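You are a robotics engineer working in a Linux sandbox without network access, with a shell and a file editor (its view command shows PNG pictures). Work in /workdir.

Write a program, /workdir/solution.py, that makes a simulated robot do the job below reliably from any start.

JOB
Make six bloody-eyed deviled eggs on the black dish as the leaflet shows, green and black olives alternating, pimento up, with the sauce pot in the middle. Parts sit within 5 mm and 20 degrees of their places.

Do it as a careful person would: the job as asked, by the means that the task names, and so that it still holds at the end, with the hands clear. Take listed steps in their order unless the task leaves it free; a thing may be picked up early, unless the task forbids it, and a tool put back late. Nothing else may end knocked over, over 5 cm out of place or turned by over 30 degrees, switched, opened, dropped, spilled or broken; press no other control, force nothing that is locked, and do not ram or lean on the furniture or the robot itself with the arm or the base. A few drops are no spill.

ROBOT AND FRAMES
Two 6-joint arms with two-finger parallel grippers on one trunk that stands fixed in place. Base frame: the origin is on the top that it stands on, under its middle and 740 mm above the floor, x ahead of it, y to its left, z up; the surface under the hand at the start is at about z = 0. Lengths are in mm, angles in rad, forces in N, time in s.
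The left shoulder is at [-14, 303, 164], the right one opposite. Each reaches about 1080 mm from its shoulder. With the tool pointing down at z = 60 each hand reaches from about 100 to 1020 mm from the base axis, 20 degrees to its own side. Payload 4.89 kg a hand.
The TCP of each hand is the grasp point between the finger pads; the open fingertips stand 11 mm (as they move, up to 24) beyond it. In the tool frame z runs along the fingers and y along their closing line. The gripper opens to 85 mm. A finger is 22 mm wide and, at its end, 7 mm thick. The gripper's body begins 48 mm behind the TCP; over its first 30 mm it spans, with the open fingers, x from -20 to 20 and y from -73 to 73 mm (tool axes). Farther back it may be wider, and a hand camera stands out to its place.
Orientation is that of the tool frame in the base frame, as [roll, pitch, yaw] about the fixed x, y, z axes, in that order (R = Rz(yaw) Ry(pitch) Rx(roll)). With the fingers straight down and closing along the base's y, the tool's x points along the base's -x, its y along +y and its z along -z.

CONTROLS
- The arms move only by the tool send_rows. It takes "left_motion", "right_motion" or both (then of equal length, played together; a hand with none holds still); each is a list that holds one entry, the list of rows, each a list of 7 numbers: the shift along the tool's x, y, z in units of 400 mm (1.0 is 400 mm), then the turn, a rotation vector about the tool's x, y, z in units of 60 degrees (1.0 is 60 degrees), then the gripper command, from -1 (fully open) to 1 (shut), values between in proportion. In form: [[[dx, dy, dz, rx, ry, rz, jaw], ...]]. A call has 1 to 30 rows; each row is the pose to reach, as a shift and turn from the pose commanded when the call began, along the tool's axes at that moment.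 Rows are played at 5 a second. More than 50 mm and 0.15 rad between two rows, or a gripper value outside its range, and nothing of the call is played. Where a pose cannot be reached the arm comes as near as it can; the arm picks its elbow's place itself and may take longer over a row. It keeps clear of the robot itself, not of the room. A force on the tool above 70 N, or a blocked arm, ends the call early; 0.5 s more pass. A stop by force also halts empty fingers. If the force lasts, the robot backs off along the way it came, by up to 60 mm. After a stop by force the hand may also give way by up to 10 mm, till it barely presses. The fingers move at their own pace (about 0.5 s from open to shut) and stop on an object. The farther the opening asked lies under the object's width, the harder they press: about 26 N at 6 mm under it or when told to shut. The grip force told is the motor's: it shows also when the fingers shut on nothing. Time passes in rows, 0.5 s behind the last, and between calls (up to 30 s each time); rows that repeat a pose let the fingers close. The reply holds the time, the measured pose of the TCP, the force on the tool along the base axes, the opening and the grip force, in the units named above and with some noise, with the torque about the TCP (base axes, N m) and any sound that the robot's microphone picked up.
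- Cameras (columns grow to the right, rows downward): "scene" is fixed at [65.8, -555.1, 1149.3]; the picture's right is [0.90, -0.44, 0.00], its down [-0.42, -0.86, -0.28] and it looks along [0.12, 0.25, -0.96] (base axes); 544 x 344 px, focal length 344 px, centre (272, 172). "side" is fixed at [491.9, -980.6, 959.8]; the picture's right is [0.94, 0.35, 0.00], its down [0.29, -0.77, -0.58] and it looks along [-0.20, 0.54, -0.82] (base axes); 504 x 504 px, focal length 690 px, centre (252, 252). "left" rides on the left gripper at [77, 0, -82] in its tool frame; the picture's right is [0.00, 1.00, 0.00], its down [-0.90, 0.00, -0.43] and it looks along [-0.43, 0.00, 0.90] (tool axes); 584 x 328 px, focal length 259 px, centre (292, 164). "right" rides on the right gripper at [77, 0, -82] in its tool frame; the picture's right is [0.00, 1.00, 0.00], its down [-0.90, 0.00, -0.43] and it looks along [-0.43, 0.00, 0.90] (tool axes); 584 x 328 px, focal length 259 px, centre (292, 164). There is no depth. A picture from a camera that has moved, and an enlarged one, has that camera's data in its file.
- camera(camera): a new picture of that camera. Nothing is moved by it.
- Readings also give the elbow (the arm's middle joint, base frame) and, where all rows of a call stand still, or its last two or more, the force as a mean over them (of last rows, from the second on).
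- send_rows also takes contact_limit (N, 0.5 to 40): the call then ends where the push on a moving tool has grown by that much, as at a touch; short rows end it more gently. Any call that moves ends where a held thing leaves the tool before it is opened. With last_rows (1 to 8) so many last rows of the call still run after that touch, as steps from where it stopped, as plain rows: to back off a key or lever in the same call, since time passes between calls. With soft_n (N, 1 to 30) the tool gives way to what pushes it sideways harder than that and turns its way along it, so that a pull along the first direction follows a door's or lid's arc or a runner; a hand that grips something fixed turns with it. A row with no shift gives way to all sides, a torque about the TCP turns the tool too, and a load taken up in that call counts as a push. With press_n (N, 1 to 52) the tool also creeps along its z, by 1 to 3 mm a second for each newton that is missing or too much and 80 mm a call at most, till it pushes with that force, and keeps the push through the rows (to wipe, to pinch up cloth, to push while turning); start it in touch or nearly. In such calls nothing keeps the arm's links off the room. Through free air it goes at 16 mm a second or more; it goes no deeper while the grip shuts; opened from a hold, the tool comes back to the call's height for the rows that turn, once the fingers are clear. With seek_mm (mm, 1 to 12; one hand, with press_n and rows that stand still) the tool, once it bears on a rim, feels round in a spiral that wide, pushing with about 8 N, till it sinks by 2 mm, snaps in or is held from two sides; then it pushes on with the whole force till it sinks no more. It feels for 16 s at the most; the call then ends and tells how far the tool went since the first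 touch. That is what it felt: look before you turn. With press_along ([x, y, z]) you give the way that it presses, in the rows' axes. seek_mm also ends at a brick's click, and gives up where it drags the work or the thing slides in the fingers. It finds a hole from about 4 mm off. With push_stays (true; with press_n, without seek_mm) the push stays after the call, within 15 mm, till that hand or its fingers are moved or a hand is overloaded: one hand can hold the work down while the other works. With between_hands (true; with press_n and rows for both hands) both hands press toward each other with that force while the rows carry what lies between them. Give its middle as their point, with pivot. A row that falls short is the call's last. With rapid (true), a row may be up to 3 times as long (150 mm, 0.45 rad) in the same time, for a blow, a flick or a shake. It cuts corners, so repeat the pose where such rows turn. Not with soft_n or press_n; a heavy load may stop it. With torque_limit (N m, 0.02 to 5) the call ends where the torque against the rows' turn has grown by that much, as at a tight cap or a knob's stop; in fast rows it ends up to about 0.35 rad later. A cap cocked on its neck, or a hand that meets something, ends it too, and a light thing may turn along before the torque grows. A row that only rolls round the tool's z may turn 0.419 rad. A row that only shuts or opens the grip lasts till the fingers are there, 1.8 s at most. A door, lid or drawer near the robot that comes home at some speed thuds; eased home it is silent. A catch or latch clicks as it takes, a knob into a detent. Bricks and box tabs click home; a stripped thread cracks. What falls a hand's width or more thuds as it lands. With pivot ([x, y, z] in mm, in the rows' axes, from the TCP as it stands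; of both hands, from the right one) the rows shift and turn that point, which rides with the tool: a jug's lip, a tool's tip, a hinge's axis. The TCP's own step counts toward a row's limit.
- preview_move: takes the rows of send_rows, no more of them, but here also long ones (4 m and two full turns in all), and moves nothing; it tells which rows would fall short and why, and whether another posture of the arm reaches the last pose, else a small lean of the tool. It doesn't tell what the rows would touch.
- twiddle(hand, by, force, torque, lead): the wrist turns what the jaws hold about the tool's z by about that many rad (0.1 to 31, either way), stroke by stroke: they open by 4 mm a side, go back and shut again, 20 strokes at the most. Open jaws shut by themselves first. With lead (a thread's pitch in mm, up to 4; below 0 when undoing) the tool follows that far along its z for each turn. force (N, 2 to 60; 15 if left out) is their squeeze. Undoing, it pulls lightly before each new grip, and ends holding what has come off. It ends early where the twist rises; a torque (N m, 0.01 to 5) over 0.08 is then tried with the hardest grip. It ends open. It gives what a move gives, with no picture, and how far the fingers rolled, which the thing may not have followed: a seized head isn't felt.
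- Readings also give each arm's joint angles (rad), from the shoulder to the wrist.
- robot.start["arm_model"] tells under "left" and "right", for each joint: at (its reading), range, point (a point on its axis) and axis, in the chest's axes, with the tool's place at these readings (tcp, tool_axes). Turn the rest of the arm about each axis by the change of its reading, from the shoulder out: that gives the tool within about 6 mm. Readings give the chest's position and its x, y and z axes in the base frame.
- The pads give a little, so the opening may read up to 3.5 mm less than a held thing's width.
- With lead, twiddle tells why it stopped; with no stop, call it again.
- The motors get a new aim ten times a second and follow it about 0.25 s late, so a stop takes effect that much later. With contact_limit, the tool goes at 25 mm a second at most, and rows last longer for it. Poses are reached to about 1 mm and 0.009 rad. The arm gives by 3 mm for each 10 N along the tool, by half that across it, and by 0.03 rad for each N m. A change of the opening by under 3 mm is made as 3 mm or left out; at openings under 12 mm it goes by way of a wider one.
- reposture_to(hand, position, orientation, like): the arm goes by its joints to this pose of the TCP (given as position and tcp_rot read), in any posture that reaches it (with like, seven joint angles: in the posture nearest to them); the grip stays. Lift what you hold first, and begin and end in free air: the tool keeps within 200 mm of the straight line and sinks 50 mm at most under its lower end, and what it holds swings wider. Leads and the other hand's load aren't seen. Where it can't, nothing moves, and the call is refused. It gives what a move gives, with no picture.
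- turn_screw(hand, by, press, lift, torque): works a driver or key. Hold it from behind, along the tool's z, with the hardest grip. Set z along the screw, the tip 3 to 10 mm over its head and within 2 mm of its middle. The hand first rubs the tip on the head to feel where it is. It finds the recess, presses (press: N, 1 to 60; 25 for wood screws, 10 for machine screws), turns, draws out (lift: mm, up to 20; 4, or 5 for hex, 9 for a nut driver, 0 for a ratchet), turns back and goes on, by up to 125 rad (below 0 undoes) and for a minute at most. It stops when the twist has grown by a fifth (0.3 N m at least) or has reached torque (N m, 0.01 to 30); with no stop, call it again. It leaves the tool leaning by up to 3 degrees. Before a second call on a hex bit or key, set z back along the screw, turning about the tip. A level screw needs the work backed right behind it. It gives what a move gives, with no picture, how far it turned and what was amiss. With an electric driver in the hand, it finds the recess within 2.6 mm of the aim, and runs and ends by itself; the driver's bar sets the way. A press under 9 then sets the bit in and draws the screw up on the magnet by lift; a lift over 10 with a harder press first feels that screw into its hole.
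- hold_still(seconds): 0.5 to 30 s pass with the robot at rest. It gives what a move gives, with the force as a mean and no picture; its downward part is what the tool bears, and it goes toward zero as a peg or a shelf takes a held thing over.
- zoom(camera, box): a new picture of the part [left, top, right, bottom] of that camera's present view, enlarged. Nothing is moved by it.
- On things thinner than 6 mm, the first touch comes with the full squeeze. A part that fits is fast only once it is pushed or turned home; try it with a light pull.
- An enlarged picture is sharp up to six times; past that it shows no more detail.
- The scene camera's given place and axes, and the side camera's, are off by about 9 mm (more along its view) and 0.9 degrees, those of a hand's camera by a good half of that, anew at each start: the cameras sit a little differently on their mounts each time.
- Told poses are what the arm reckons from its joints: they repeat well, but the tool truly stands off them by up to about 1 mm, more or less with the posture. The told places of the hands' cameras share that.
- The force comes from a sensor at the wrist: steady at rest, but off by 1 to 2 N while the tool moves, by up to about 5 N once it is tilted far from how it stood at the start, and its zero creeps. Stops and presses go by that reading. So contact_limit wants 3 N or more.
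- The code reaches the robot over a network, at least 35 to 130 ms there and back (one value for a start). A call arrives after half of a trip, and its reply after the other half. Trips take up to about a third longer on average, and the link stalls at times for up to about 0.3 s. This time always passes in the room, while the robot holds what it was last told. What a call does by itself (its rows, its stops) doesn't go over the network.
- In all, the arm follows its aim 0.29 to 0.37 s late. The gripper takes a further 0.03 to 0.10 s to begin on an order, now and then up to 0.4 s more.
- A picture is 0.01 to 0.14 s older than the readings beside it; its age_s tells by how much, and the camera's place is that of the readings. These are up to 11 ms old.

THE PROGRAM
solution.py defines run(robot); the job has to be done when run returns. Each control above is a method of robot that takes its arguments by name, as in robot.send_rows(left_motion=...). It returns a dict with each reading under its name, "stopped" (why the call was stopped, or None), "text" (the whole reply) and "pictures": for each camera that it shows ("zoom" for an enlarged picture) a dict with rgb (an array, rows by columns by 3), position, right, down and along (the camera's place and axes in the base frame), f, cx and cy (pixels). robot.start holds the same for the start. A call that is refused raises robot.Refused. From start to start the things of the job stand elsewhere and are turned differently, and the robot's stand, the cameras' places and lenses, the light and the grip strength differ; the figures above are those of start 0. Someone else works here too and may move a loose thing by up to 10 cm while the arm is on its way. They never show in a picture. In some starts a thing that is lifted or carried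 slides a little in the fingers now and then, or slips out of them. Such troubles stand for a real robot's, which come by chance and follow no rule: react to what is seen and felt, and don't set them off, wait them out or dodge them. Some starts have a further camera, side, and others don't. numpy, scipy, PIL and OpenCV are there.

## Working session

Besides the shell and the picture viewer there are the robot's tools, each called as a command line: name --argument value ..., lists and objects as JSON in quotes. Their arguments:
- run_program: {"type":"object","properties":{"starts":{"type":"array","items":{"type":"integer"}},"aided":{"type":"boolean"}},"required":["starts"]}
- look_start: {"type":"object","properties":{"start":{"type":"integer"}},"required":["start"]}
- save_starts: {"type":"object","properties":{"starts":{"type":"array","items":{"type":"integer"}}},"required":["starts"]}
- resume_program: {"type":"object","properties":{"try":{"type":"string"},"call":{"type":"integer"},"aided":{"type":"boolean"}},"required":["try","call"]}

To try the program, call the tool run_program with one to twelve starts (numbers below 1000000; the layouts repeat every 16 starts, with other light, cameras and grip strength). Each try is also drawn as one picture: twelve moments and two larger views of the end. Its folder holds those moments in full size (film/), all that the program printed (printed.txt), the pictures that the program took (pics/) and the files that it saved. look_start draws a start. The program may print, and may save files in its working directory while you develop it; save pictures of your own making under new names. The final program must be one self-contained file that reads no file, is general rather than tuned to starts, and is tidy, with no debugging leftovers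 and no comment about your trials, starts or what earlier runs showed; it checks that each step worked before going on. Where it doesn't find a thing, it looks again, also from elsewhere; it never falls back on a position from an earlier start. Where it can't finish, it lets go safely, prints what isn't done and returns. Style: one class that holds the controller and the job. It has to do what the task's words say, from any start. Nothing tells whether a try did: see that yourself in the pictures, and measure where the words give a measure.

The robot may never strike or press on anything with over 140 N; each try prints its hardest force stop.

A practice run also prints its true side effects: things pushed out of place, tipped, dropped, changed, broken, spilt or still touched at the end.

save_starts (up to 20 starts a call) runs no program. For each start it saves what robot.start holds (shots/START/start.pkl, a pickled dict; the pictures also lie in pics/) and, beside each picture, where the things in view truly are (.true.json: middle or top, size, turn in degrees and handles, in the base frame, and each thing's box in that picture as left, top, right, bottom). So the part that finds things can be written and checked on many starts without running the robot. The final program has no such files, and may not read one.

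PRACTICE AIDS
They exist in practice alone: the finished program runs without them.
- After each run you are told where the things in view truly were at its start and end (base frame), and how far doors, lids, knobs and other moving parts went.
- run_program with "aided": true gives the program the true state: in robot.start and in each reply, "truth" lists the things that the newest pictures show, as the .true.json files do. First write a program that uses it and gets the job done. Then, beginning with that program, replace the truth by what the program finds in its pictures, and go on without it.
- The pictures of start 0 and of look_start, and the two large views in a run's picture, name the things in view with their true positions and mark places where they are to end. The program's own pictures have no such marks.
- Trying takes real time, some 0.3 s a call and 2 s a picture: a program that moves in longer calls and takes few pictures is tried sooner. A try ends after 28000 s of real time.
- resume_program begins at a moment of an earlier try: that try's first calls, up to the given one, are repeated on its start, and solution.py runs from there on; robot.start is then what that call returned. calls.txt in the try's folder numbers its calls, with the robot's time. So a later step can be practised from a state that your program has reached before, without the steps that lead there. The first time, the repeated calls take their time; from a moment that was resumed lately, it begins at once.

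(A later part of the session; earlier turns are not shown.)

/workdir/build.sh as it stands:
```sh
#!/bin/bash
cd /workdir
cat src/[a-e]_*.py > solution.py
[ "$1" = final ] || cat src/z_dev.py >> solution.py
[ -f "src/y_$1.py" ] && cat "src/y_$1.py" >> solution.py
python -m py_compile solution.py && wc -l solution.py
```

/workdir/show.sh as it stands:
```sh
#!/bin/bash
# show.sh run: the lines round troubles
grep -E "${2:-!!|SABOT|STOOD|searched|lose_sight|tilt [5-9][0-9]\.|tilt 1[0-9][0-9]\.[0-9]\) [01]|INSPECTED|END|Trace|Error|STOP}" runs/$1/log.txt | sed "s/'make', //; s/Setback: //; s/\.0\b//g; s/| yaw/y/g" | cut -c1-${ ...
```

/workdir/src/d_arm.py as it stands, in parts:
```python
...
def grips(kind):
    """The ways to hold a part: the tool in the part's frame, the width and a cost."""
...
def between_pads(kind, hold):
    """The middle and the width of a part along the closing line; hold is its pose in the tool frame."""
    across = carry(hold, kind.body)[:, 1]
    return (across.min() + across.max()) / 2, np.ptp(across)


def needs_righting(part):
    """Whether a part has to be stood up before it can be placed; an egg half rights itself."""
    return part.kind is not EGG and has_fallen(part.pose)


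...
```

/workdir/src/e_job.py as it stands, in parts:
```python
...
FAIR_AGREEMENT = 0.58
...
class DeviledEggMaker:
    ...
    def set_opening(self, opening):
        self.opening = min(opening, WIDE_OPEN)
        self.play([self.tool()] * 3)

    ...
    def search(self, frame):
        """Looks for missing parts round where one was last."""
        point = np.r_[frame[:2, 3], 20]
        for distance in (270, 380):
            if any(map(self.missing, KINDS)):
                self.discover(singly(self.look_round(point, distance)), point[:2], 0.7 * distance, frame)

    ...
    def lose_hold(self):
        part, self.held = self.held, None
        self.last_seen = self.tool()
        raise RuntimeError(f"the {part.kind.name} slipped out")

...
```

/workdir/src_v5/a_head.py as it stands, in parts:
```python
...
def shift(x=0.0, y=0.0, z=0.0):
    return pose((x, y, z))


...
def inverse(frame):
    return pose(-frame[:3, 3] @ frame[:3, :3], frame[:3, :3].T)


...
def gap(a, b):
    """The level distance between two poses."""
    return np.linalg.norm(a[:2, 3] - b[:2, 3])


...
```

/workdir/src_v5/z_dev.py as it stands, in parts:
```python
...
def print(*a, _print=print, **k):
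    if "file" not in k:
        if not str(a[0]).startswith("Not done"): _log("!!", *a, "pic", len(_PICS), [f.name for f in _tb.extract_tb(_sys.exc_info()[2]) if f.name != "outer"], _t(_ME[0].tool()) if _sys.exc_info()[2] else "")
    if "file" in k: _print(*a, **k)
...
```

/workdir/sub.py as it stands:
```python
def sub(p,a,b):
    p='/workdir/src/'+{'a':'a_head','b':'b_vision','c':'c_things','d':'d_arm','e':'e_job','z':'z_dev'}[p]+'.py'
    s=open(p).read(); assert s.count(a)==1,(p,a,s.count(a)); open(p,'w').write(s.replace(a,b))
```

```bash
cd /workdir; grep -H "lose_hold (" runs/0[23]*/log.txt | grep "None" | while IFS= read -r l; do f=${l%%:*}; t=$(echo "$l" | sed 's/.*\[ *\([0-9.]*\)\].*/\1/'); grep -q "\[ *$t\] SABOT" $f || echo "$l" | cut -c6-130; done; echo; grep -H "stopped:.*left the tool" runs/0[23]*/log.txt | cut -c6-45 | while IFS= read -r l; do echo "$l"; done | wc -l; grep -B3 -A3 "713.8" runs/037_start500/log.txt | cut -c1-200; grep -n " 71[0-9]\.[0-9] s" runs/037_start500/calls.txt
```

```text
037_start500/log.txt:[718.7]   lose_hold (450.8 -472.6 78.1 | yaw -0 tilt 1) None 27.5 0.2

79
[696.6]   DONE 0.96 (-0.0 0.5 0.3 | yaw -0 tilt 0.1)   TRUE ? pic 168
[704.1] examine yolk  (451.3 -472.6 21.4 | yaw -0 tilt 0.0) 1.00   TRUE err [ 0.3  0.4 -0.6] yaw 168.0 tilt 0 yolk  pic 172
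[704.1]   grip (451.3 -472.6 32.7 | yaw -0 tilt 0) w 29.0 cost 0.00 0.0 0
[713.8]   stopped: stopped in row 3 (right hand): the held thing left the tool; the commanded pose is now the measured one (450.9 -472.4 32.8 | yaw -0 tilt 1)
[713.8]     jaw 26.6 27.5 2.4
[717.0]   squeeze 26.1 27.5 4.1 last fit 0.99
[718.7]   lose_hold (450.8 -472.6 78.1 | yaw -0 tilt 1) None 27.5 0.2
[718.7] !! Setback: the yolk slipped out pic 173 ['make', 'fill', '_pick2', 'pick', 'rise', 'play', 'lose_hold'] (450.8 -472.6 78.1 | yaw -0 tilt 1)
496:496 710.2 s send_rows
497:497 712.1 s send_rows
498:498 713.8 s send_rows
499:499 715.3 s send_rows
500:500 717.0 s send_rows
501:501 718.7 s send_rows
502:502 719.8 s send_rows
```

```bash
cd /workdir; python - <<'E'
import re,glob,collections
C=collections.Counter()
for f in sorted(glob.glob('runs/0[23]*/log.txt')):
    if int(f[5:8])<22: continue
    L=open(f).read().splitlines(); T=lambda l: l[:l.index(']')]
    for i,l in enumerate(L):
        if re.search(r'\]   squeeze',l):
            st='left the tool' in L[i-1] and 'stopped:' in L[i-1] and T(L[i-1])==T(l)
            j=i
            while 'examine' not in L[j]: j-=1
            k=L[j].split('examine ')[1].split()[0]; fallen=float(re.search(r'tilt (\S+)\)',L[j])[1])>50
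            slip=False; nxt=''
            for x in L[i+1:]:
                if 'SABOT' in x or 'DONE' in x or 'STOOD' in x or '!!' in x: break
                if 'lose_hold' in x: slip=True
                if 'lower short' in x: nxt=' '.join(x.split()[-2:])
            F=float(l.split('squeeze')[1].split()[2])
            if not fallen:
                C[k,st,slip]+=1
                if st or slip or (F>7 and k!='sauce'): print(f[5:-8],T(l),k,l.split('squeeze')[1][:18],'STOPPED' if st else '','SLIP' if slip else '',nxt)
print(sorted(C.items()))
E
```

```text
022_start0 [233.5 egg  39.4 41.2 3.6 las STOPPED  41.2 3.4
022_start13 [490.3 olive  16.2 17.6 4.1 las STOPPED  17.6 4.6
022_start6 [929.2 sauce  40.0 45.5 19.0 la  SLIP 
024_start6 [757.7 yolk  26.6 27.8 5.0 las STOPPED  27.8 4.8
024_start6 [1216.2 olive  15.4 17.0 7.4 las   
025_start11 [255.3 egg  39.4 41.3 4.5 las STOPPED  41.3 4.2
025_start11 [606.4 yolk  26.6 28.0 4.5 las STOPPED  28.0 4.1
025_start6 [825.6 olive  16.2 17.8 3.3 las STOPPED  17.8 3.2
025_start6 [962.0 olive  16.2 17.0 3.8 las STOPPED  17.0 4.3
026_start102 [325.2 egg  38.5 41.2 7.1 las   41.2 6.2
026_start111 [418.9 yolk  26.6 28.0 3.3 las STOPPED  28.0 2.7
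026_start98 [464.2 yolk  26.0 27.3 3.4 las STOPPED SLIP 
026_start98 [526.4 yolk  26.6 28.3 3.8 las STOPPED  28.3 3.9
028_start160 [370.0 yolk  26.6 27.5 6.6 las STOPPED SLIP 
028_start168 [220.2 egg  52.4 54.0 3.3 las STOPPED SLIP 
028_start168 [308.4 egg  51.5 53.5 8.0 las   53.5 7.4
028_start168 [454.8 yolk  26.6 28.0 9.3 las STOPPED SLIP 
028_start169 [337.3 egg  39.4 41.2 5.8 las STOPPED  41.2 4.9
029_start209 [446.1 yolk  26.6 27.9 4.4 las STOPPED  27.9 4.5
029_start218 [346.1 yolk  26.0 27.5 3.8 las STOPPED  27.5 4.2
029_start222 [329.3 egg  39.4 41.0 8.7 las STOPPED SLIP 
029_start227 [518.4 olive  16.2 17.5 4.1 las STOPPED  17.5 4.1
030_start326 [269.5 egg  39.4 41.3 5.1 las STOPPED  41.3 5.0
030_start326 [299.2 egg  39.4 41.3 4.7 las STOPPED  41.3 4.4
030_start326 [622.9 olive  16.2 17.6 4.9 las STOPPED  17.6 4.3
030_start329 [208.8 egg  52.4 54.5 3.0 las  SLIP 
031_start415 [338.0 egg  39.0 40.3 3.9 las STOPPED  40.3 3.5
031_start420 [483.1 yolk  26.6 28.3 4.0 las STOPPED  28.3 4.1
031_start426 [240.7 egg  39.4 40.8 9.6 las STOPPED SLIP 
031_start426 [351.5 egg  43.5 44.9 3.5 las STOPPED  44.9 3.5
031_start426 [500.9 yolk  26.6 27.9 9.6 las STOPPED SLIP 
034_start5020 [326.6 egg  43.4 44.8 3.6 las STOPPED  44.8 3.6
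037_start497 [389.5 yolk  25.6 27.7 5.0 las  SLIP 
037_start498 [310.6 egg  52.4 54.0 8.8 las STOPPED SLIP 
037_start498 [411.3 yolk  26.2 27.6 3.8 las STOPPED  
037_start498 [1140.7 olive  16.2 17.2 3.6 las STOPPED  17.2 4.0
037_start500 [717.0 yolk  26.1 27.5 4.1 las  SLIP 
037_start500 [1627.7 yolk  25.8 27.3 4.6 las  SLIP 
037_start501 [386.4 yolk  26.6 27.9 4.2 las STOPPED  27.9 5.2
037_start501 [548.3 yolk  26.6 27.9 5.6 las STOPPED  
037_start501 [629.6 yolk  26.6 28.3 3.5 las STOPPED SLIP 
037_start510 [235.3 egg  52.4 53.7 7.2 las   53.7 6.9
037_start510 [271.3 egg  39.4 41.1 4.9 las STOPPED  41.1 4.5
037_start510 [307.2 egg  39.4 41.1 4.1 las STOPPED  41.1 4.4
037_start510 [346.4 egg  52.4 54.0 10.4 la STOPPED SLIP 
037_start510 [385.2 egg  52.4 53.7 7.7 las   53.7 7.1
037_start510 [712.8 yolk  26.6 27.9 3.1 las STOPPED SLIP 
037_start510 [1093.1 olive  15.6 17.1 7.4 las   17.1 7.6
[(('egg', False, False), 360), (('egg', False, True), 1), (('egg', True, False), 10), (('egg', True, True), 5), (('olive', False, False), 381), (('olive', True, False), 6), (('sauce', False, False), 65), (('sauce', False, True), 1), (('yolk', False, False), 382), (('yolk', False, True), 3), (('yolk', True, False), 10), (('yolk', True, True), 6)]
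```

```bash
cd /workdir; grep -E " (30[6-9]|31[01])\.[0-9] s" runs/037_start498/calls.txt; grep -E " 2(3[7-9]|4[0-2])\.[0-9] s" runs/031_start426/calls.txt; cat > solution.py <<'E'
def run(robot):
    r = robot.start
    print(r["text"][:600])
    jaw = 1 - 2 * 52.4 / 85
    for k in range(6):
        r = robot.send_rows(right_motion=[[[0, 0, 0, 0, 0, 0, jaw]] * 3])
        print(r["time"], r["right_opening"], r["right_grasp_force"], r["right_ft_force"], r["stopped"])
    for k in range(3):
        r = robot.send_rows(right_motion=[[[0, 0, -0.02, 0, 0, 0, jaw]] * 2])
        print(r["time"], r["right_opening"], r["right_grasp_force"], r["right_ft_force"], r["stopped"])
E
```

```text
205 307.3 s send_rows
206 309.0 s send_rows
207 310.6 s send_rows
208 311.8 s send_rows
137 238.5 s send_rows
138 240.7 s send_rows
139 242.0 s send_rows
```

resume_program --try "037_start498" --call 207

```text
start 498: the program ran to its end; ended at 321 s after 9 calls; force stops 0; side effects: de egg5 is still touched; picture: runs/038_start498/film.png
truly, at the start (base frame, mm): deviled egg dish middle [286.0, -174.0, 8.0], turned -91.0 degrees; dyed egg half middle [229.0, 55.0, 19.0], turned 54.0 degrees; yolk ball middle [203.0, -343.0, 15.0], turned -88.0 degrees; green olive middle [309.0, -345.0, 11.0], turned -88.0 degrees; dyed egg half middle [394.0, 11.0, 19.0], turned 92.0 degrees; yolk ball middle [205.0, -405.0, 15.0], turned -88.0 degrees; black olive middle [311.0, -401.0, 11.0], turned -88.0 degrees; dyed egg half middle [325.0, 95.0, 19.0], turned 23.0 degrees; yolk ball middle [207.0, -467.0, 15.0], turned -88.0 degrees; green olive middle [359.0, -455.0, 11.0], turned -88.0 degrees; dyed egg half middle [56.0, -116.0, 10.0], turned -102.0 degrees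; yolk ball middle [261.0, -341.0, 15.0], turned -88.0 degrees; black olive middle [313.0, -457.0, 11.0], turned -88.0 degrees; dyed egg half middle [111.0, -19.0, 10.0], turned 0.0 degrees; yolk ball middle [263.0, -403.0, 15.0], turned -88.0 degrees; green olive middle [357.0, -399.0, 11.0], turned -88.0 degrees
truly, at the end (base frame, mm): deviled egg dish middle [286.0, -174.0, 8.0], turned -91.0 degrees; dyed egg half middle [229.0, -139.0, 18.0], turned 149.0 degrees; yolk ball middle [203.0, -343.0, 15.0], turned -88.0 degrees; green olive middle [309.0, -345.0, 11.0], turned -88.0 degrees; dyed egg half middle [286.0, -242.0, 18.0], turned 89.0 degrees; yolk ball middle [205.0, -405.0, 15.0], turned -88.0 degrees; black olive middle [311.0, -401.0, 11.0], turned -88.0 degrees; dyed egg half middle [345.0, -210.0, 18.0], turned -31.0 degrees; yolk ball middle [207.0, -467.0, 15.0], turned -88.0 degrees; green olive middle [359.0, -455.0, 11.0], turned -88.0 degrees; dyed egg half middle [227.0, -208.0, 18.0], turned -151.0 degrees; yolk ball middle [261.0, -341.0, 15.0], turned -88.0 degrees; black olive middle [313.0, -457.0, 11.0], turned -88.0 degrees; dyed egg half middle [111.0, -19.0, 10.0], turned 0.0 degrees; yolk ball middle [263.0, -403.0, 15.0], turned -88.0 degrees; green olive middle [357.0, -399.0, 11.0], turned -88.0 degrees
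time: 310.6
left_position: [399.8, 520.2, 420.4]
left_tcp_rot: [3.14, -0.002, 3.14]
left_ft_force: [0.3, -0.6, 0.0]
left_mean force: [0.27, -0.57, 0.07]
left_moment: [0.09, 0.02, -0.01]
left_opening: 85.2
left_grasp_force: 0.1
left_joint angles: [-0.672, -0.361, 0.0, 1.672, 1.311, 1.573, -0.674]
left_elbow: [-53.1, 321.1, 562.1]
right_position: [403.0, 160.8, 28.8]
right_tcp_rot: [2.976, -0.623, -1.222]
right_ft_force: [0.3, 1.8, 2.4]
right_mean force: [0.01, 1.89, 2.81]
right_moment: [0.03, 0.03, -0.01]
right_opening: 54.0
right_grasp_force: 8.3
right_joint angles: [0.972, 0.92, 0.0, 1.04, 1.
311.6 54.0 10.1 [0.0, 2.0, 2.6] stopped in row 3 (right hand): the held thing left the tool; the commanded pose is now the measured one
312.6 54.0 3.6 [0.0, 1.8, 2.2] stopped in row 3 (right hand): the held thing left the tool; the commanded pose is now the measured one
313.9 54.0 4.2 [0.2, 1.7, 2.7] None
315.2 54.0 3.6 [0.0, 2.0, 2.4] None
316.5 54.0 3.8 [0.1, 1.9, 2.6] None
317.9 54.0 3.8 [0.2, 1.8, 2.5] None
319.0 54.0 4.1 [0.1, 0.9, 1.9] None
320.1 54.0 3.4 [0.2, 1.1, 2.4] None
321.2 54.0 3.5 [-0.2, 1.4, 1.9] None
```

```bash
cd /workdir; cat > ed5.py <<'E'
from sub import sub
sub('e','''        """Shuts the fingers no harder than it takes to hold soft food."""
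        opening = width - part.kind.squeeze
        for _ in range(9 if needs_righting(part) else 5):
            self.set_opening(opening)
            force = self.reading["right_grasp_force"]
            if force > 2.9:
                return
            opening -= min((4.4 - force) / 4, 0.9)
''','''        """Shuts the fingers no harder than it takes to hold soft food; grips anew if they lose touch."""
        opening = width - part.kind.squeeze
        for _ in range(10 if needs_righting(part) else 6):
            self.set_opening(opening)
            force = self.reading["right_grasp_force"]
            if force > 2.9 and not self.reading["stopped"]:
                return
            opening -= np.clip((4.4 - force) / 4, 0, 0.9)
''')
sub('e','''            if self.held and self.reading["right_grasp_force"] < 0.7:
                self.lose_hold()
''','''            if self.held and is_empty(self.reading) and is_empty(self.robot.hold_still(seconds=0.5)):
                self.lose_hold()
''')
sub('d','''def hand_boxes(opening):''','''def is_empty(reading):
    return reading["right_grasp_force"] < 0.7


def hand_boxes(opening):''')
sub('d','''    """The ways to hold a part that has fallen over; those by its sides and from its top cost least."""
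''','''    """The ways to hold a part that has fallen over; those by its sides and from its top cost least.

    Pads that are nearly but not quite square to its ends would wedge it out.
    """
''')
sub('d','''    result = grips(kind)
    for grip in result:
        tool = as_upright @ grip.tool
        middle, grip.width = between_pads(kind, inverse(tool))
        grip.tool = tool @ shift(y=middle)
''','''    result = [grip for grip in grips(kind) if not 0.9 < abs(grip.tool[0, 1]) < 0.99]
    for grip in result:
        tool = as_upright @ grip.tool
        middle, width = between_pads(kind, inverse(tool))
        grip.tool, grip.width = tool @ shift(y=middle), width + 0.5 + abs(tool[2, 1])
''')
sub('c','''# least: the agreement that tells it from chance.
''','''# least, sure: the agreement that makes it worth a close look, and that which the close look must give.
''')
sub('c','patterns least rise','patterns least sure rise')
sub('c','least=0.38, rise=13','least=0.38, sure=0.58, rise=13')
sub('c','least=0.38, rise=14','least=0.38, sure=0.66, rise=14')
sub('c','least=0.68, rise=9','least=0.68, sure=0.7, rise=9')
sub('c','least=0.38, rise=29','least=0.38, sure=0.58, rise=29')
sub('e','agreed < max(part.kind.least, FAIR_AGREEMENT)','agreed < part.kind.sure')
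sub('e','FAIR_AGREEMENT = 0.58\n','')
sub('e','min(kind.least, FAIR_AGREEMENT) if plain','min(kind.least, 0.58) if plain')
E
PYTHONPATH=. python ed5.py; python t_feas.py | tail -12; for s in 501 497 510 499; do echo == $s; ./show.sh 037_start$s '!!|SABOT' 130 | grep -v "had fallen"; done
```

```text
5 ['yolk r129 6/12', 'yolk r131 2/12', 'olive r234 0/12', 'olive r234 0/12']
6 ['yolk r172 0/12', 'yolk r218 0/12', 'olive r264 0/12', 'olive r294 0/12']
7 ['yolk r166 0/12', 'yolk r175 0/12', 'olive r271 0/12', 'olive r277 0/12']
8 ['yolk r164 0/12', 'yolk r175 0/12', 'olive r270 0/12', 'olive r277 0/12']
9 ['yolk r230 0/12', 'yolk r248 0/12', 'olive r335 0/12', 'olive r347 0/12']
10 ['yolk r169 0/12', 'yolk r183 0/12', 'olive r275 0/12', 'olive r284 0/12']
11 ['yolk r230 0/12', 'yolk r273 0/12', 'olive r323 0/12', 'olive r353 0/12']
12 ['yolk r178 0/12', 'yolk r200 0/12', 'olive r283 0/12', 'olive r297 0/12']
13 ['yolk r242 0/12', 'yolk r272 0/12', 'olive r343 0/12', 'olive r364 0/12']
14 ['yolk r176 0/12', 'yolk r209 0/12', 'olive r278 0/12', 'olive r298 0/12']
15 ['yolk r211 0/12', 'yolk r254 0/12', 'olive r305 0/12', 'olive r333 0/12']
[(('olive', 0), 356), (('olive', 15), 17), (('olive', 30), 10), (('olive', 45), 1), (('yolk', 0), 231), (('yolk', 15), 51), (('yolk', 30), 42), (('yolk', 45), 23), (('yolk', 60), 12), (('yolk', 75), 9), (('yolk', None), 16)]
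== 501
[430.7] SABOTAGE yolk 1.25 25 0 -1.6 -1
[430.7] !! the yolk slipped out pic 107 ['fill', '_pick2', 'lose_hold'] (199.7 -305.6 82 y -61 tilt 38)
[568.5] SABOTAGE yolk 1.25 0 -20 -1.6 1
[568.5] !! the yolk slipped out pic 129 ['fill', '_pick2', 'lose_hold'] (250.3 -440 56.8 y 59 tilt 53)
[631.2] !! the yolk slipped out pic 143 ['fill', '_pick2', 'pick', 'rise', 'play', 'lose_hold'] (244.4 -327.7 84.6 y 30 tilt 9)
[811] SABOTAGE olive 1.25 0 0 -0.8 1
[811] !! the olive slipped out pic 186 ['fill', '_pick2', 'lose_hold'] (306.5 -342.6 67.6 y -31 tilt 81)
[852.8] !! the olive does not sit right pic 202 ['fill', 'confirm', 'book'] (343.7 -172.1 114.2 y 39 tilt 26)
[932.8] !! the olive is not where it was pic 234 ['fill', 'examine', 'lose_sight'] (357.4 -380.2 85.1 y 20 tilt 12)
== 497
[394.6] !! the yolk slipped out pic 91 ['fill', 'set_down', 'travel', 'follow', 'play', 'lose_hold'] (418.9 -407.2 99.8 y 15 tilt 
[456.3] SABOTAGE yolk 1.1 0 0 0.8 1
[456.3] !! the yolk slipped out pic 108 ['fill', '_pick2', 'lose_hold'] (181.5 -283.7 73.5 y 136 tilt 89)
[574.9] SABOTAGE yolk 1.25 0 0 -0.8 1
[574.9] !! the yolk slipped out pic 130 ['fill', '_pick2', 'lose_hold'] (264.6 -354.3 75.3 y -16 tilt 80)
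[604.6] !! the yolk slipped out pic 139 ['fill', '_pick2', 'pick', 'rise', 'play', 'lose_hold'] (244.6 -347.2 63.3 y 84 tilt 26)
[734] !! the yolk is not where it was pic 165 ['fill', 'examine', 'lose_sight'] (133.7 -144.3 74.1 y 139 tilt 26)
[912.2] !! the olive is not where it was pic 208 ['fill', '_pick2', 'pick', 'lose_sight'] (298.5 -293.1 79 y 60 tilt 0)
[942.9] SABOTAGE olive 1.25 0 0 1.2 1
[942.9] !! the olive slipped out pic 217 ['fill', '_pick2', 'lose_hold'] (222.7 -268 68 y 99 tilt 81)
== 510
[347.6] !! the egg half slipped out pic 82 ['fill', '_pick2', 'pick', 'rise', 'play', 'lose_hold'] (501.1 -140.2 69.3 y 5 tilt 10)
[429.2] SABOTAGE yolk 1.25 0 0 0.4 1
[429.2] !! the yolk slipped out pic 99 ['fill', '_pick2', 'lose_hold'] (233.4 -492 73.4 y 8 tilt 90)
[532.6] SABOTAGE yolk 1.25 0 0 0.8 1
[532.6] !! the yolk slipped out pic 121 ['fill', '_pick2', 'lose_hold'] (288.9 -500.8 74.3 y -29 tilt 81)
[639.4] SABOTAGE yolk 1.25 0 -20 1.2 1
[639.4] !! the yolk slipped out pic 143 ['fill', '_pick2', 'lose_hold'] (288.2 -547.7 55.4 y 39 tilt 72)
[714.2] !! the yolk slipped out pic 157 ['fill', '_pick2', 'pick', 'rise', 'play', 'lose_hold'] (277.9 -618.2 82.6 y -45 tilt 0)
[918.1] !! the yolk slipped out pic 200 ['fill', '_pick2', 'pick', 'rise', 'play', 'lose_hold'] (435.9 -31.7 84.4 y 179 tilt 40)
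[1018.8] SABOTAGE olive 1.25 25 0 -0.4 1
[1018.8] !! the olive slipped out pic 222 ['fill', '_pick2', 'lose_hold'] (356.6 -523.8 68 y -68 tilt 81)
== 499
[508.9] SABOTAGE yolk 1.1 0 0 0.8 1
[508.9] !! the yolk slipped out pic 123 ['fill', '_pick2', 'lose_hold'] (260.7 -446.6 76.3 y 76 tilt 81)
[680] SABOTAGE olive 1.1 0 0 1.2 1
[680] !! the olive slipped out pic 158 ['fill', '_pick2', 'lose_hold'] (296 -320.6 70.1 y 84 tilt 72)
```

```bash
cd /workdir; cat > ed6.py <<'E'
from sub import sub
sub('e','HOVER = 45\n','HOVER = 45\nFAIR_AGREEMENT = 0.58\n')
sub('e','min(kind.least, 0.58) if plain','min(kind.least, FAIR_AGREEMENT) if plain')
sub('e','0.15 * any(gap(frame, other) < 15','0.15 * sum(gap(frame, other) < 15')
E
PYTHONPATH=. python ed6.py; f() { awk -F'[][]' -v a=$2 -v b=$3 '$2+0>a && $2+0<b' runs/$1/log.txt | sed "s/'make', //; s/Setback: //; s/\.0\b//g; s/| yaw/y/g" | cut -c1-165 | grep -v "seat"; }; f 037_start501 811 905; ./build.sh tip
```

```text
[820.6] searched (306.5 -342.6 67.6 y -31 tilt 81) missing [0, 0, 0, 0] last [('olive', 'black', '(295.6 -336.1 18 y 4 tilt 29.4)')] pic 190
[827.2] examine olive green (338.5 -388.6 18.3 y 0 tilt 0) 0.95   TRUE err [ 0.5 -0.6  0.3] yaw -89 tilt 0 green pic 194
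[827.2]   grip (338.5 -388.6 34.7 y 0 tilt 0) w 18 cost 0.00 0 0
[835]   squeeze 16.2 17.6 6.2 last fit 0.94
[839.2]   hold 1.03 [ 0.11 -1.01  0.53 -0.86  0.49 -0.  ]   TRUE err [ 0.6 -0.3  0.3] yaw -45 tilt 0 green pic 196
[844.2]   lower short 0.8  (305.5 -220.1 69.3 y 44 tilt 1) 17.6 5.3
[852.8] examine olive green (307.1 -222.6 51.9 y 44 tilt 0) 0.79   TRUE err [ 0.1 -1.6  0.9] yaw -44 tilt 7 green pic 202
[852.8] !! the olive does not sit right pic 202 ['fill', 'confirm', 'book'] (343.7 -172.1 114.2 y 39 tilt 26)
[861.4] examine olive green (307.1 -222.5 52 y 44 tilt 0) 0.81   TRUE err [ 0.1 -1.5  1. ] yaw -44 tilt 7 green pic 206
[861.4]   grip (307.1 -222.5 68.4 y 29 tilt 0) w 18 cost 0.00 0 0
[870.3]   squeeze 16.2 18.1 5.6 last fit 0.80
[873.3]   hold 0.99 [ 0.22 -1.21  0.21 -3.64 -0.41  0.01]   TRUE err [ 0.6 -1.4  0.1] yaw -29 tilt 9 green pic 208
[878.2]   lower short 0.6  (305.6 -217.9 69.3 y 45 tilt 4) 18.1 5.3
[881.1]   DONE 0.79 (2.2 1.8 0.7 y -179 tilt 2.2)   TRUE err [ 0.8 -1.2  1.8] yaw -29 tilt 7 green pic 210
[887.1] examine olive green (339.2 -444.7 18.9 y 0 tilt 0) 0.96   TRUE err [ 0.2 -0.7  0.9] yaw -89 tilt 0 green pic 214
[887.1]   grip (339.2 -444.7 35.2 y -15 tilt 0) w 18 cost 0.00 0 0
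[894.6]   squeeze 16.2 17.2 3.2 last fit 0.94
[900.4]   hold 0.92 [ 0.18 -0.77  1.31 -0.11 -1.14  0.01]   TRUE err [0.3 0.1 0.3] yaw -16 tilt 0 green pic 216
1674 solution.py
```

run_program --starts '[516,517,515,513,514,512]' --aided true

```text
start 516: the program ran to its end; ended at 1156 s after 802 calls; force stops 0; side effects: none; picture: runs/039_start516/film.png
truly, at the start (base frame, mm): deviled egg dish middle [341.0, -346.0, 8.0], turned -88.0 degrees; dyed egg half middle [92.0, -147.0, 10.0], turned -176.0 degrees; yolk ball middle [87.0, -544.0, 15.0], turned -89.0 degrees; green olive middle [193.0, -548.0, 11.0], turned -89.0 degrees; dyed egg half middle [74.0, -224.0, 10.0], turned -23.0 degrees; yolk ball middle [89.0, -606.0, 15.0], turned -89.0 degrees; black olive middle [195.0, -604.0, 11.0], turned -89.0 degrees; dyed egg half middle [122.0, -31.0, 10.0], turned -56.0 degrees; yolk ball middle [90.0, -668.0, 15.0], turned -89.0 degrees; green olive middle [242.0, -659.0, 11.0], turned -89.0 degrees; dyed egg half middle [411.0, -87.0, 19.0], turned -160.0 degrees; yolk ball middle [145.0, -543.0, 15.0], turned -89.0 degrees; black olive middle [196.0, -660.0, 11.0], turned -89.0 degrees; dyed egg half middle [302.0, -66.0, 19.0], turned 66.0 degrees; yolk ball middle [147.0, -605.0, 15.0], turned -89.0 degrees; green olive middle [241.0, -603.0, 11.0], turned -89.0 degrees
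truly, at the end (base frame, mm): deviled egg dish middle [341.0, -346.0, 8.0], turned -88.0 degrees; dyed egg half middle [343.0, -415.0, 18.0], turned 92.0 degrees; yolk ball middle [283.0, -383.0, 31.0], turned -11.0 degrees; green olive middle [282.0, -382.0, 44.0], turned 112.0 degrees; dyed egg half middle [398.0, -310.0, 18.0], turned -147.0 degrees; yolk ball middle [400.0, -378.0, 30.0], turned 9.0 degrees; black olive middle [343.0, -415.0, 44.0], turned 4.0 degrees; dyed egg half middle [400.0, -378.0, 18.0], turned 152.0 degrees; yolk ball middle [398.0, -310.0, 31.0], turned 79.0 degrees; green olive middle [401.0, -378.0, 44.0], turned -42.0 degrees; dyed egg half middle [338.0, -278.0, 18.0], turned 93.0 degrees; yolk ball middle [281.0, -314.0, 31.0], turned -11.0 degrees; black olive middle [400.0, -310.0, 44.0], turned -11.0 degrees; dyed egg half middle [283.0, -383.0, 18.0], turned 32.0 degrees; yolk ball middle [343.0, -415.0, 30.0], turned -26.0 degrees; green olive middle [337.0, -277.0, 44.0], turned -27.0 degrees
placed 19 setbacks 9

start 517: the program ran to its end; ended at 1010 s after 690 calls; force stops 0; side effects: none; picture: runs/039_start517/film.png
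truly, at the start (base frame, mm): deviled egg dish middle [341.0, -159.0, 8.0], turned 180.0 degrees; dyed egg half middle [495.0, 149.0, 10.0], turned -152.0 degrees; yolk ball middle [185.0, -329.0, 15.0], turned -89.0 degrees; green olive middle [291.0, -333.0, 11.0], turned -89.0 degrees; dyed egg half middle [118.0, -27.0, 10.0], turned -64.0 degrees; yolk ball middle [186.0, -391.0, 15.0], turned -89.0 degrees; black olive middle [292.0, -389.0, 11.0], turned -89.0 degrees; dyed egg half middle [177.0, -204.0, 10.0], turned 7.0 degrees; yolk ball middle [187.0, -453.0, 15.0], turned -89.0 degrees; green olive middle [339.0, -445.0, 11.0], turned -89.0 degrees; dyed egg half middle [114.0, -121.0, 10.0], turned 26.0 degrees; yolk ball middle [243.0, -328.0, 15.0], turned -89.0 degrees; black olive middle [293.0, -445.0, 11.0], turned -89.0 degrees; dyed egg half middle [319.0, 145.0, 19.0], turned 33.0 degrees; yolk ball middle [244.0, -390.0, 15.0], turned -89.0 degrees; green olive middle [338.0, -389.0, 11.0], turned -89.0 degrees
truly, at the end (base frame, mm): deviled egg dish middle [341.0, -159.0, 8.0], turned 180.0 degrees; dyed egg half middle [272.0, -160.0, 18.0], turned -1.0 degrees; yolk ball middle [375.0, -218.0, 30.0], turned -90.0 degrees; green olive middle [409.0, -161.0, 44.0], turned 30.0 degrees; dyed egg half middle [375.0, -100.0, 18.0], turned 59.0 degrees; yolk ball middle [307.0, -218.0, 30.0], turned -61.0 degrees; black olive middle [274.0, -161.0, 44.0], turned -75.0 degrees; dyed egg half middle [375.0, -218.0, 18.0], turned -61.0 degrees; yolk ball middle [272.0, -160.0, 31.0], turned -14.0 degrees; green olive middle [308.0, -100.0, 44.0], turned -16.0 degrees; dyed egg half middle [307.0, -218.0, 18.0], turned 59.0 degrees;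 yolk ball middle [409.0, -160.0, 30.0], turned -120.0 degrees; black olive middle [374.0, -219.0, 44.0], turned -16.0 degrees; dyed egg half middle [409.0, -160.0, 18.0], turned 1.0 degrees; yolk ball middle [308.0, -99.0, 31.0], turned -75.0 degrees; green olive middle [307.0, -219.0, 44.0], turned -45.0 degrees
placed 19 setbacks 5

start 515: the program ran to its end; ended at 1214 s after 879 calls; force stops 0; side effects: none; picture: runs/039_start515/film.png
truly, at the start (base frame, mm): deviled egg dish middle [297.0, -159.0, 8.0], turned -90.0 degrees; dyed egg half middle [402.0, 114.0, 19.0], turned -27.0 degrees; yolk ball middle [188.0, -341.0, 15.0], turned -85.0 degrees; green olive middle [294.0, -337.0, 11.0], turned -85.0 degrees; dyed egg half middle [93.0, -205.0, 10.0], turned 154.0 degrees; yolk ball middle [194.0, -403.0, 15.0], turned -85.0 degrees; black olive middle [299.0, -393.0, 11.0], turned -85.0 degrees; dyed egg half middle [315.0, 141.0, 19.0], turned -106.0 degrees; yolk ball middle [200.0, -465.0, 15.0], turned -85.0 degrees; green olive middle [350.0, -444.0, 11.0], turned -85.0 degrees; dyed egg half middle [301.0, -10.0, 19.0], turned -4.0 degrees; yolk ball middle [246.0, -336.0, 15.0], turned -85.0 degrees; black olive middle [304.0, -449.0, 11.0], turned -85.0 degrees; dyed egg half middle [10.0, -105.0, 10.0], turned 170.0 degrees; yolk ball middle [251.0, -397.0, 15.0], turned -85.0 degrees; green olive middle [345.0, -389.0, 11.0], turned -85.0 degrees
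truly, at the end (base frame, mm): deviled egg dish middle [297.0, -159.0, 8.0], turned -90.0 degrees; dyed egg half middle [298.0, -226.0, 18.0], turned -89.0 degrees; yolk ball middle [358.0, -125.0, 30.0], turned 80.0 degrees; green olive middle [298.0, -91.0, 44.0], turned 76.0 degrees; dyed egg half middle [298.0, -90.0, 18.0], turned 91.0 degrees; yolk ball middle [238.0, -193.0, 30.0], turned -27.0 degrees; black olive middle [298.0, -227.0, 44.0], turned -38.0 degrees; dyed egg half middle [238.0, -193.0, 18.0], turned -151.0 degrees; yolk ball middle [298.0, -226.0, 30.0], turned -56.0 degrees; green olive middle [356.0, -195.0, 44.0], turned -25.0 degrees; dyed egg half middle [239.0, -125.0, 18.0], turned -28.0 degrees; yolk ball middle [356.0, -193.0, 30.0], turned -96.0 degrees; black olive middle [240.0, -125.0, 44.0], turned -11.0 degrees; dyed egg half middle [358.0, -125.0, 18.0], turned -149.0 degrees; yolk ball middle [240.0, -125.0, 30.0], turned -69.0 degrees; green olive middle [238.0, -194.0, 44.0], turned -38.0 degrees
placed 19 setbacks 11

start 513: the program ran to its end; ended at 1240 s after 803 calls; force stops 0; side effects: none; picture: runs/039_start513/film.png
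truly, at the start (base frame, mm): deviled egg dish middle [362.0, -116.0, 8.0], turned -95.0 degrees; dyed egg half middle [322.0, 109.0, 19.0], turned 46.0 degrees; yolk ball middle [192.0, -294.0, 15.0], turned -87.0 degrees; green olive middle [298.0, -294.0, 11.0], turned -87.0 degrees; dyed egg half middle [177.0, -202.0, 10.0], turned -31.0 degrees; yolk ball middle [195.0, -356.0, 15.0], turned -87.0 degrees; black olive middle [301.0, -350.0, 11.0], turned -87.0 degrees; dyed egg half middle [606.0, 140.0, 10.0], turned -36.0 degrees; yolk ball middle [199.0, -417.0, 15.0], turned -87.0 degrees; green olive middle [350.0, -403.0, 11.0], turned -87.0 degrees; dyed egg half middle [157.0, -43.0, 10.0], turned -10.0 degrees; yolk ball middle [250.0, -290.0, 15.0], turned -87.0 degrees; black olive middle [304.0, -406.0, 11.0], turned -87.0 degrees; dyed egg half middle [451.0, 105.0, 19.0], turned 78.0 degrees; yolk ball middle [253.0, -352.0, 15.0], turned -87.0 degrees; green olive middle [347.0, -347.0, 11.0], turned -87.0 degrees
truly, at the end (base frame, mm): deviled egg dish middle [362.0, -116.0, 8.0], turned -95.0 degrees; dyed egg half middle [418.0, -155.0, 18.0], turned -35.0 degrees; yolk ball middle [192.0, -294.0, 15.0], turned -87.0 degrees; green olive middle [298.0, -294.0, 11.0], turned -87.0 degrees; dyed egg half middle [368.0, -47.0, 18.0], turned -95.0 degrees; yolk ball middle [195.0, -356.0, 15.0], turned -87.0 degrees; black olive middle [301.0, -350.0, 11.0], turned -87.0 degrees; dyed egg half middle [606.0, 140.0, 10.0], turned -36.0 degrees; yolk ball middle [199.0, -417.0, 15.0], turned -87.0 degrees; green olive middle [350.0, -403.0, 11.0], turned -87.0 degrees; dyed egg half middle [356.0, -183.0, 18.0], turned -95.0 degrees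; yolk ball middle [250.0, -290.0, 15.0], turned -87.0 degrees; black olive middle [304.0, -406.0, 11.0], turned -87.0 degrees; dyed egg half middle [301.0, -144.0, 18.0], turned 25.0 degrees; yolk ball middle [253.0, -352.0, 15.0], turned -87.0 degrees; green olive middle [347.0, -347.0, 11.0], turned -87.0 degrees
placed 5 setbacks 36

start 514: the program ran to its end; ended at 1106 s after 795 calls; force stops 0; side effects: none; picture: runs/039_start514/film.png
truly, at the start (base frame, mm): deviled egg dish middle [286.0, -174.0, 8.0], turned -91.0 degrees; dyed egg half middle [229.0, 55.0, 19.0], turned 54.0 degrees; yolk ball middle [203.0, -343.0, 15.0], turned -88.0 degrees; green olive middle [309.0, -345.0, 11.0], turned -88.0 degrees; dyed egg half middle [394.0, 11.0, 19.0], turned 92.0 degrees; yolk ball middle [205.0, -405.0, 15.0], turned -88.0 degrees; black olive middle [311.0, -401.0, 11.0], turned -88.0 degrees; dyed egg half middle [325.0, 95.0, 19.0], turned 23.0 degrees; yolk ball middle [207.0, -467.0, 15.0], turned -88.0 degrees; green olive middle [359.0, -455.0, 11.0], turned -88.0 degrees; dyed egg half middle [56.0, -116.0, 10.0], turned -102.0 degrees; yolk ball middle [261.0, -341.0, 15.0], turned -88.0 degrees; black olive middle [313.0, -457.0, 11.0], turned -88.0 degrees; dyed egg half middle [111.0, -19.0, 10.0], turned 0.0 degrees; yolk ball middle [263.0, -403.0, 15.0], turned -88.0 degrees; green olive middle [357.0, -399.0, 11.0], turned -88.0 degrees
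truly, at the end (base frame, mm): deviled egg dish middle [286.0, -174.0, 8.0], turned -91.0 degrees; dyed egg half middle [346.0, -209.0, 18.0], turned -30.0 degrees; yolk ball middle [347.0, -141.0, 31.0], turned 76.0 degrees; green olive middle [287.0, -107.0, 44.0], turned -149.0 degrees; dyed egg half middle [286.0, -243.0, 18.0], turned 90.0 degrees; yolk ball middle [345.0, -209.0, 30.0], turned -81.0 degrees; black olive middle [288.0, -243.0, 44.0], turned -74.0 degrees; dyed egg half middle [228.0, -140.0, 18.0], turned -30.0 degrees; yolk ball middle [228.0, -208.0, 30.0], turned -59.0 degrees; green olive middle [344.0, -209.0, 44.0], turned -29.0 degrees; dyed egg half middle [228.0, -208.0, 18.0], turned -151.0 degrees; yolk ball middle [228.0, -140.0, 31.0], turned -45.0 degrees; black olive middle [227.0, -140.0, 44.0], turned -15.0 degrees; dyed egg half middle [288.0, -106.0, 18.0], turned -90.0 degrees; yolk ball middle [286.0, -243.0, 30.0], turned -30.0 degrees; green olive middle [228.0, -208.0, 44.0], turned -43.0 degrees
placed 19 setbacks 9

start 512: the program ran to its end; ended at 1153 s after 845 calls; force stops 0; side effects: none; picture: runs/039_start512/film.png
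truly, at the start (base frame, mm): deviled egg dish middle [373.0, -308.0, 8.0], turned -91.0 degrees; dyed egg half middle [109.0, -264.0, 10.0], turned -135.0 degrees; yolk ball middle [215.0, -488.0, 15.0], turned -86.0 degrees; green olive middle [321.0, -487.0, 11.0], turned -86.0 degrees; dyed egg half middle [100.0, -88.0, 10.0], turned 77.0 degrees; yolk ball middle [219.0, -550.0, 15.0], turned -86.0 degrees; black olive middle [325.0, -543.0, 11.0], turned -86.0 degrees; dyed egg half middle [232.0, -134.0, 19.0], turned 114.0 degrees; yolk ball middle [224.0, -612.0, 15.0], turned -86.0 degrees; green olive middle [375.0, -595.0, 11.0], turned -86.0 degrees; dyed egg half middle [319.0, -127.0, 19.0], turned 124.0 degrees; yolk ball middle [273.0, -484.0, 15.0], turned -86.0 degrees; black olive middle [329.0, -599.0, 11.0], turned -86.0 degrees; dyed egg half middle [528.0, -71.0, 10.0], turned -88.0 degrees; yolk ball middle [277.0, -546.0, 15.0], turned -86.0 degrees; green olive middle [371.0, -540.0, 11.0], turned -86.0 degrees
truly, at the end (base frame, mm): deviled egg dish middle [373.0, -308.0, 8.0], turned -91.0 degrees; dyed egg half middle [434.0, -274.0, 18.0], turned 28.0 degrees; yolk ball middle [434.0, -274.0, 30.0], turned 78.0 degrees; green olive middle [435.0, -273.0, 44.0], turned 155.0 degrees; dyed egg half middle [431.0, -342.0, 18.0], turned -31.0 degrees; yolk ball middle [313.0, -341.0, 30.0], turned -72.0 degrees; black olive middle [313.0, -341.0, 44.0], turned -42.0 degrees; dyed egg half middle [313.0, -341.0, 18.0], turned 29.0 degrees; yolk ball middle [372.0, -376.0, 31.0], turned 133.0 degrees; green olive middle [372.0, -376.0, 44.0], turned -57.0 degrees; dyed egg half middle [314.0, -273.0, 18.0], turned -30.0 degrees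; yolk ball middle [374.0, -240.0, 30.0], turned -89.0 degrees; black olive middle [430.0, -343.0, 44.0], turned -42.0 degrees; dyed egg half middle [374.0, -240.0, 18.0], turned -91.0 degrees; yolk ball middle [314.0, -273.0, 30.0], turned -88.0 degrees; green olive middle [314.0, -273.0, 44.0], turned -44.0 degrees
placed 19 setbacks 13
```

```bash
cd /workdir; f() { awk -F'[][]' -v a=$2 -v b=$3 '$2+0>=a && $2+0<b' runs/$1/log.txt | sed "s/'make', //; s/Setback: //; s/\.0\b//g; s/| yaw/y/g" | cut -c1-175 | grep -v "seat"; }; f 039_start513 0 200 | grep -v "yolk\|olive" | head -20; echo ...; f 039_start513 330 520; ./show.sh 039_start513 '!!' 150 | tail -25
```

```text
[ 99.3] mount 117 [-1.52  3.32 12.65 -0.36  0.   -0.1 ] miss 0.16
[ 99.3] mount 124 [-1.46  3.41 12.78 -0.34 -0.01 -0.1 ] miss 0.15
[115.9] dish (361.8 -115.5 14.4 y 25 tilt 0) 0.94 [([362, -116, 8], -95)]
[115.9]    loose egg half  (177.3 -202.6 19.8 y 147 tilt 0)   TRUE err [ 0.3 -0.6 -0.2] yaw -31 tilt 0 dyed 
[115.9]    loose egg half  (321.8 109.1 27.7 y 57 tilt 0)   TRUE err [-0.2  0.1 -1.3] yaw 46 tilt 0 dyed 
[115.9]    loose egg half  (130.4 114.9 19.2 y 3 tilt 0)   TRUE ?
[115.9]    loose egg half  (156.7 -43.6 19.3 y -25 tilt 0)   TRUE err [-0.3 -0.6 -0.7] yaw -10 tilt 0 dyed 
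[115.9]    loose egg half  (450.9 105.1 27.7 y 62 tilt 0)   TRUE err [-0.1  0.1 -1.3] yaw 78 tilt 0 dyed 
[115.9]    loose egg half  (606.4 139.8 18.2 y 121 tilt 0)   TRUE err [ 0.4 -0.2 -1.8] yaw -36 tilt 0 dyed 
[115.9]    loose sauce pot  (454.3 -285 35.9 y -0 tilt 0) 
[115.9] cloud 19199 wall 691.4013489652833 cpu 44
[142.4] examine egg half  (450.9 105.3 27.6 y 78 tilt 0) 0.92   TRUE err [-0.1  0.3 -1.4] yaw 78 tilt 0 dyed  pic 42
[142.4]   grip (450.9 105.3 39.4 y 78 tilt 0) w 42 cost 0.00 0 0
[150.2]   squeeze 39.4 41.3 3.9 last fit 0.93
[154.7]   hold 1.03 [-0.3  -0.31 -0.38  0.53  0.66  0.15]   TRUE err [ 0.6  0.1 -0.8] yaw 25 tilt 0 dyed  pic 44
[159.8]   lower short 0.4  (300 -144 38.8 y 25 tilt 0) 41.3 4.4
[162.8]   DONE 0.93 (-0.1 0.2 0.7 y -180 tilt 0.2)   TRUE err [-0.6 -0.3  0. ] yaw 25 tilt 0 dyed  pic 46
[169.6] examine egg half  (156.9 -43.4 19.1 y -10 tilt 0) 0.94   TRUE err [-0.1 -0.4 -0.9] yaw -10 tilt 0 dyed  pic 50
[169.6]   grip (156.9 -43.4 30.8 y 170 tilt 0) w 42 cost 0.00 0 0
[183.5]   squeeze 39.4 41.3 5.2 last fit 0.93
...
[334.6] examine egg half  (606.5 139.9 18.8 y 142 tilt 0) 0.76   TRUE err [ 0.5 -0.1 -1.2] yaw -36 tilt 0 dyed  pic 90
[334.6]   lose_sight (606.5 139.9 18.8 y 142 tilt 0) 0.76   TRUE err [ 0.5 -0.1 -1.2] yaw -36 tilt 0 dyed  pic 90
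[334.6] !! the egg half cannot be gripped pic 90 ['fill', 'plan_grip', 'lose_sight'] (525 86.8 202.3 y 120 tilt 0)
[355.1] searched (606.5 139.9 18.8 y 142 tilt 180) missing [0, 0, 0, 0] last [('egg half', '', '(606.5 139.9 18.7 y 136 tilt 0)')] pic 94
[363.9] examine egg half  (606.4 139.9 18.9 y 142 tilt 0) 0.77   TRUE err [ 0.4 -0.1 -1.1] yaw -36 tilt 0 dyed  pic 98
[363.9]   lose_sight (606.4 139.9 18.9 y 142 tilt 0) 0.77   TRUE err [ 0.4 -0.1 -1.1] yaw -36 tilt 0 dyed  pic 98
[363.9] !! the egg half cannot be gripped pic 98 ['fill', 'plan_grip', 'lose_sight'] (525.3 87.7 202.1 y 120 tilt 0)
[381.5] searched (606.4 139.9 18.9 y 142 tilt 180) missing [0, 0, 0, 0] last [('egg half', '', '(606.2 139.8 19.1 y 135 tilt 0)')] pic 102
[389.9] examine egg half  (606.3 139.9 19.1 y 142 tilt 0) 0.75   TRUE err [ 0.3 -0.1 -0.9] yaw -36 tilt 0 dyed  pic 106
[389.9]   lose_sight (606.3 139.9 19.1 y 142 tilt 0) 0.75   TRUE err [ 0.3 -0.1 -0.9] yaw -36 tilt 0 dyed  pic 106
[389.9] !! the egg half cannot be gripped pic 106 ['fill', 'plan_grip', 'lose_sight'] (524.9 88 202.6 y 120 tilt 0)
[410] searched (606.3 139.9 19.1 y 142 tilt 180) missing [0, 0, 0, 0] last [('egg half', '', '(606.4 139.8 18.8 y 136 tilt 0)')] pic 110
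[418.3] examine egg half  (606.4 139.7 19.3 y 142 tilt 0) 0.76   TRUE err [ 0.4 -0.3 -0.7] yaw -36 tilt 0 dyed  pic 114
[418.3]   lose_sight (606.4 139.7 19.3 y 142 tilt 0) 0.76   TRUE err [ 0.4 -0.3 -0.7] yaw -36 tilt 0 dyed  pic 114
[418.3] !! the egg half cannot be gripped pic 114 ['fill', 'plan_grip', 'lose_sight'] (524.7 87.3 202.2 y 120 tilt 0)
[435.8] searched (606.4 139.7 19.3 y 142 tilt 180) missing [0, 0, 0, 0] last [('egg half', '', '(606.4 140 18.6 y 136 tilt 0)')] pic 118
[444] examine egg half  (606.3 139.9 19.4 y 142 tilt 0) 0.76   TRUE err [ 0.3 -0.1 -0.6] yaw -36 tilt 0 dyed  pic 122
[444]   lose_sight (606.3 139.9 19.4 y 142 tilt 0) 0.76   TRUE err [ 0.3 -0.1 -0.6] yaw -36 tilt 0 dyed  pic 122
[444] !! the egg half cannot be gripped pic 122 ['fill', 'plan_grip', 'lose_sight'] (525 88.2 202.2 y 120 tilt 0)
[468.7] searched (606.3 139.9 19.4 y 142 tilt 180) missing [0, 0, 0, 0] last [('egg half', '', '(606.5 140 18.5 y 136 tilt 0)')] pic 126
[477] examine egg half  (606.5 139.8 19.1 y 142 tilt 0) 0.78   TRUE err [ 0.5 -0.2 -0.9] yaw -36 tilt 0 dyed  pic 130
[477]   lose_sight (606.5 139.8 19.1 y 142 tilt 0) 0.78   TRUE err [ 0.5 -0.2 -0.9] yaw -36 tilt 0 dyed  pic 130
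[477] !! the egg half cannot be gripped pic 130 ['fill', 'plan_grip', 'lose_sight'] (524.6 87 201.8 y 120 tilt 0)
[494.5] searched (606.5 139.8 19.1 y 142 tilt 180) missing [0, 0, 0, 0] last [('egg half', '', '(606.5 139.9 18.6 y 136 tilt 0)')] pic 134
[502.7] examine egg half  (606.6 140 19.1 y 142 tilt 0) 0.75   TRUE err [ 0.6 -0.  -0.9] yaw -36 tilt 0 dyed  pic 138
[502.7]   lose_sight (606.6 140 19.1 y 142 tilt 0) 0.75   TRUE err [ 0.6 -0.  -0.9] yaw -36 tilt 0 dyed  pic 138
[502.7] !! the egg half cannot be gripped pic 138 ['fill', 'plan_grip', 'lose_sight'] (525 87.7 202.1 y 120 tilt 0)
[609] !! the egg half cannot be gripped pic 170 ['fill', 'plan_grip', 'lose_sight'] (525.3 87 202.2 y 120 tilt 0)
[635.2] !! the egg half cannot be gripped pic 178 ['fill', 'plan_grip', 'lose_sight'] (524.7 87.1 202 y 120 tilt 0)
[659.2] !! the egg half cannot be gripped pic 186 ['fill', 'plan_grip', 'lose_sight'] (524.8 88.2 202.2 y 120 tilt 0)
[684.1] !! the egg half cannot be gripped pic 194 ['fill', 'plan_grip', 'lose_sight'] (525.1 87.3 202.4 y 120 tilt 0)
[709.8] !! the egg half cannot be gripped pic 202 ['fill', 'plan_grip', 'lose_sight'] (525.3 87.9 202 y 120 tilt 0)
[735.3] !! the egg half cannot be gripped pic 210 ['fill', 'plan_grip', 'lose_sight'] (525 87.5 201.5 y 120 tilt 0)
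[759.9] !! the egg half cannot be gripped pic 218 ['fill', 'plan_grip', 'lose_sight'] (525.6 87.2 201.8 y 120 tilt 0)
[786.8] !! the egg half cannot be gripped pic 226 ['fill', 'plan_grip', 'lose_sight'] (525.6 87.4 202 y 120 tilt 0)
[813.8] !! the egg half cannot be gripped pic 234 ['fill', 'plan_grip', 'lose_sight'] (525.8 87.6 201.8 y 120 tilt 0)
[841.2] !! the egg half cannot be gripped pic 242 ['fill', 'plan_grip', 'lose_sight'] (524.5 87.5 201.9 y 120 tilt 0)
[870.6] !! the egg half cannot be gripped pic 250 ['fill', 'plan_grip', 'lose_sight'] (524.6 87.4 201.8 y 120 tilt 0)
[897.3] !! the egg half cannot be gripped pic 258 ['fill', 'plan_grip', 'lose_sight'] (525.9 87.2 202.4 y 120 tilt 0)
[924.5] !! the egg half cannot be gripped pic 266 ['fill', 'plan_grip', 'lose_sight'] (525.5 87.2 202.5 y 120 tilt 0)
[952.2] !! the egg half cannot be gripped pic 274 ['fill', 'plan_grip', 'lose_sight'] (525.4 87.2 201.5 y 120 tilt 0)
[980.7] !! the egg half cannot be gripped pic 282 ['fill', 'plan_grip', 'lose_sight'] (525 87.6 202.5 y 120 tilt 1)
[1007.4] !! the egg half cannot be gripped pic 290 ['fill', 'plan_grip', 'lose_sight'] (525.3 88.1 201.3 y 120 tilt 0)
[1032.1] !! the egg half cannot be gripped pic 298 ['fill', 'plan_grip', 'lose_sight'] (525.8 87.4 201.8 y 120 tilt 0)
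[1057.7] !! the egg half cannot be gripped pic 306 ['fill', 'plan_grip', 'lose_sight'] (525.7 87 201.3 y 120 tilt 0)
[1082.4] !! the egg half cannot be gripped pic 314 ['fill', 'plan_grip', 'lose_sight'] (524.9 87.1 201.8 y 120 tilt 0)
[1106.8] !! the egg half cannot be gripped pic 322 ['fill', 'plan_grip', 'lose_sight'] (525.4 87.3 202.1 y 120 tilt 1)
[1131.5] !! the egg half cannot be gripped pic 330 ['fill', 'plan_grip', 'lose_sight'] (525.1 87.4 201.6 y 120 tilt 0)
[1156.8] !! the egg half cannot be gripped pic 338 ['fill', 'plan_grip', 'lose_sight'] (525.3 87.3 201.9 y 120 tilt 0)
[1181.2] !! the egg half cannot be gripped pic 346 ['fill', 'plan_grip', 'lose_sight'] (525.1 86.8 201 y 120 tilt 0)
[1205.7] !! the egg half cannot be gripped pic 354 ['fill', 'plan_grip', 'lose_sight'] (525.3 88 202.5 y 120 tilt 0)
[1230.2] !! the egg half cannot be gripped pic 362 ['fill', 'plan_grip', 'lose_sight'] (525.4 87.1 202.3 y 120 tilt 0)
```

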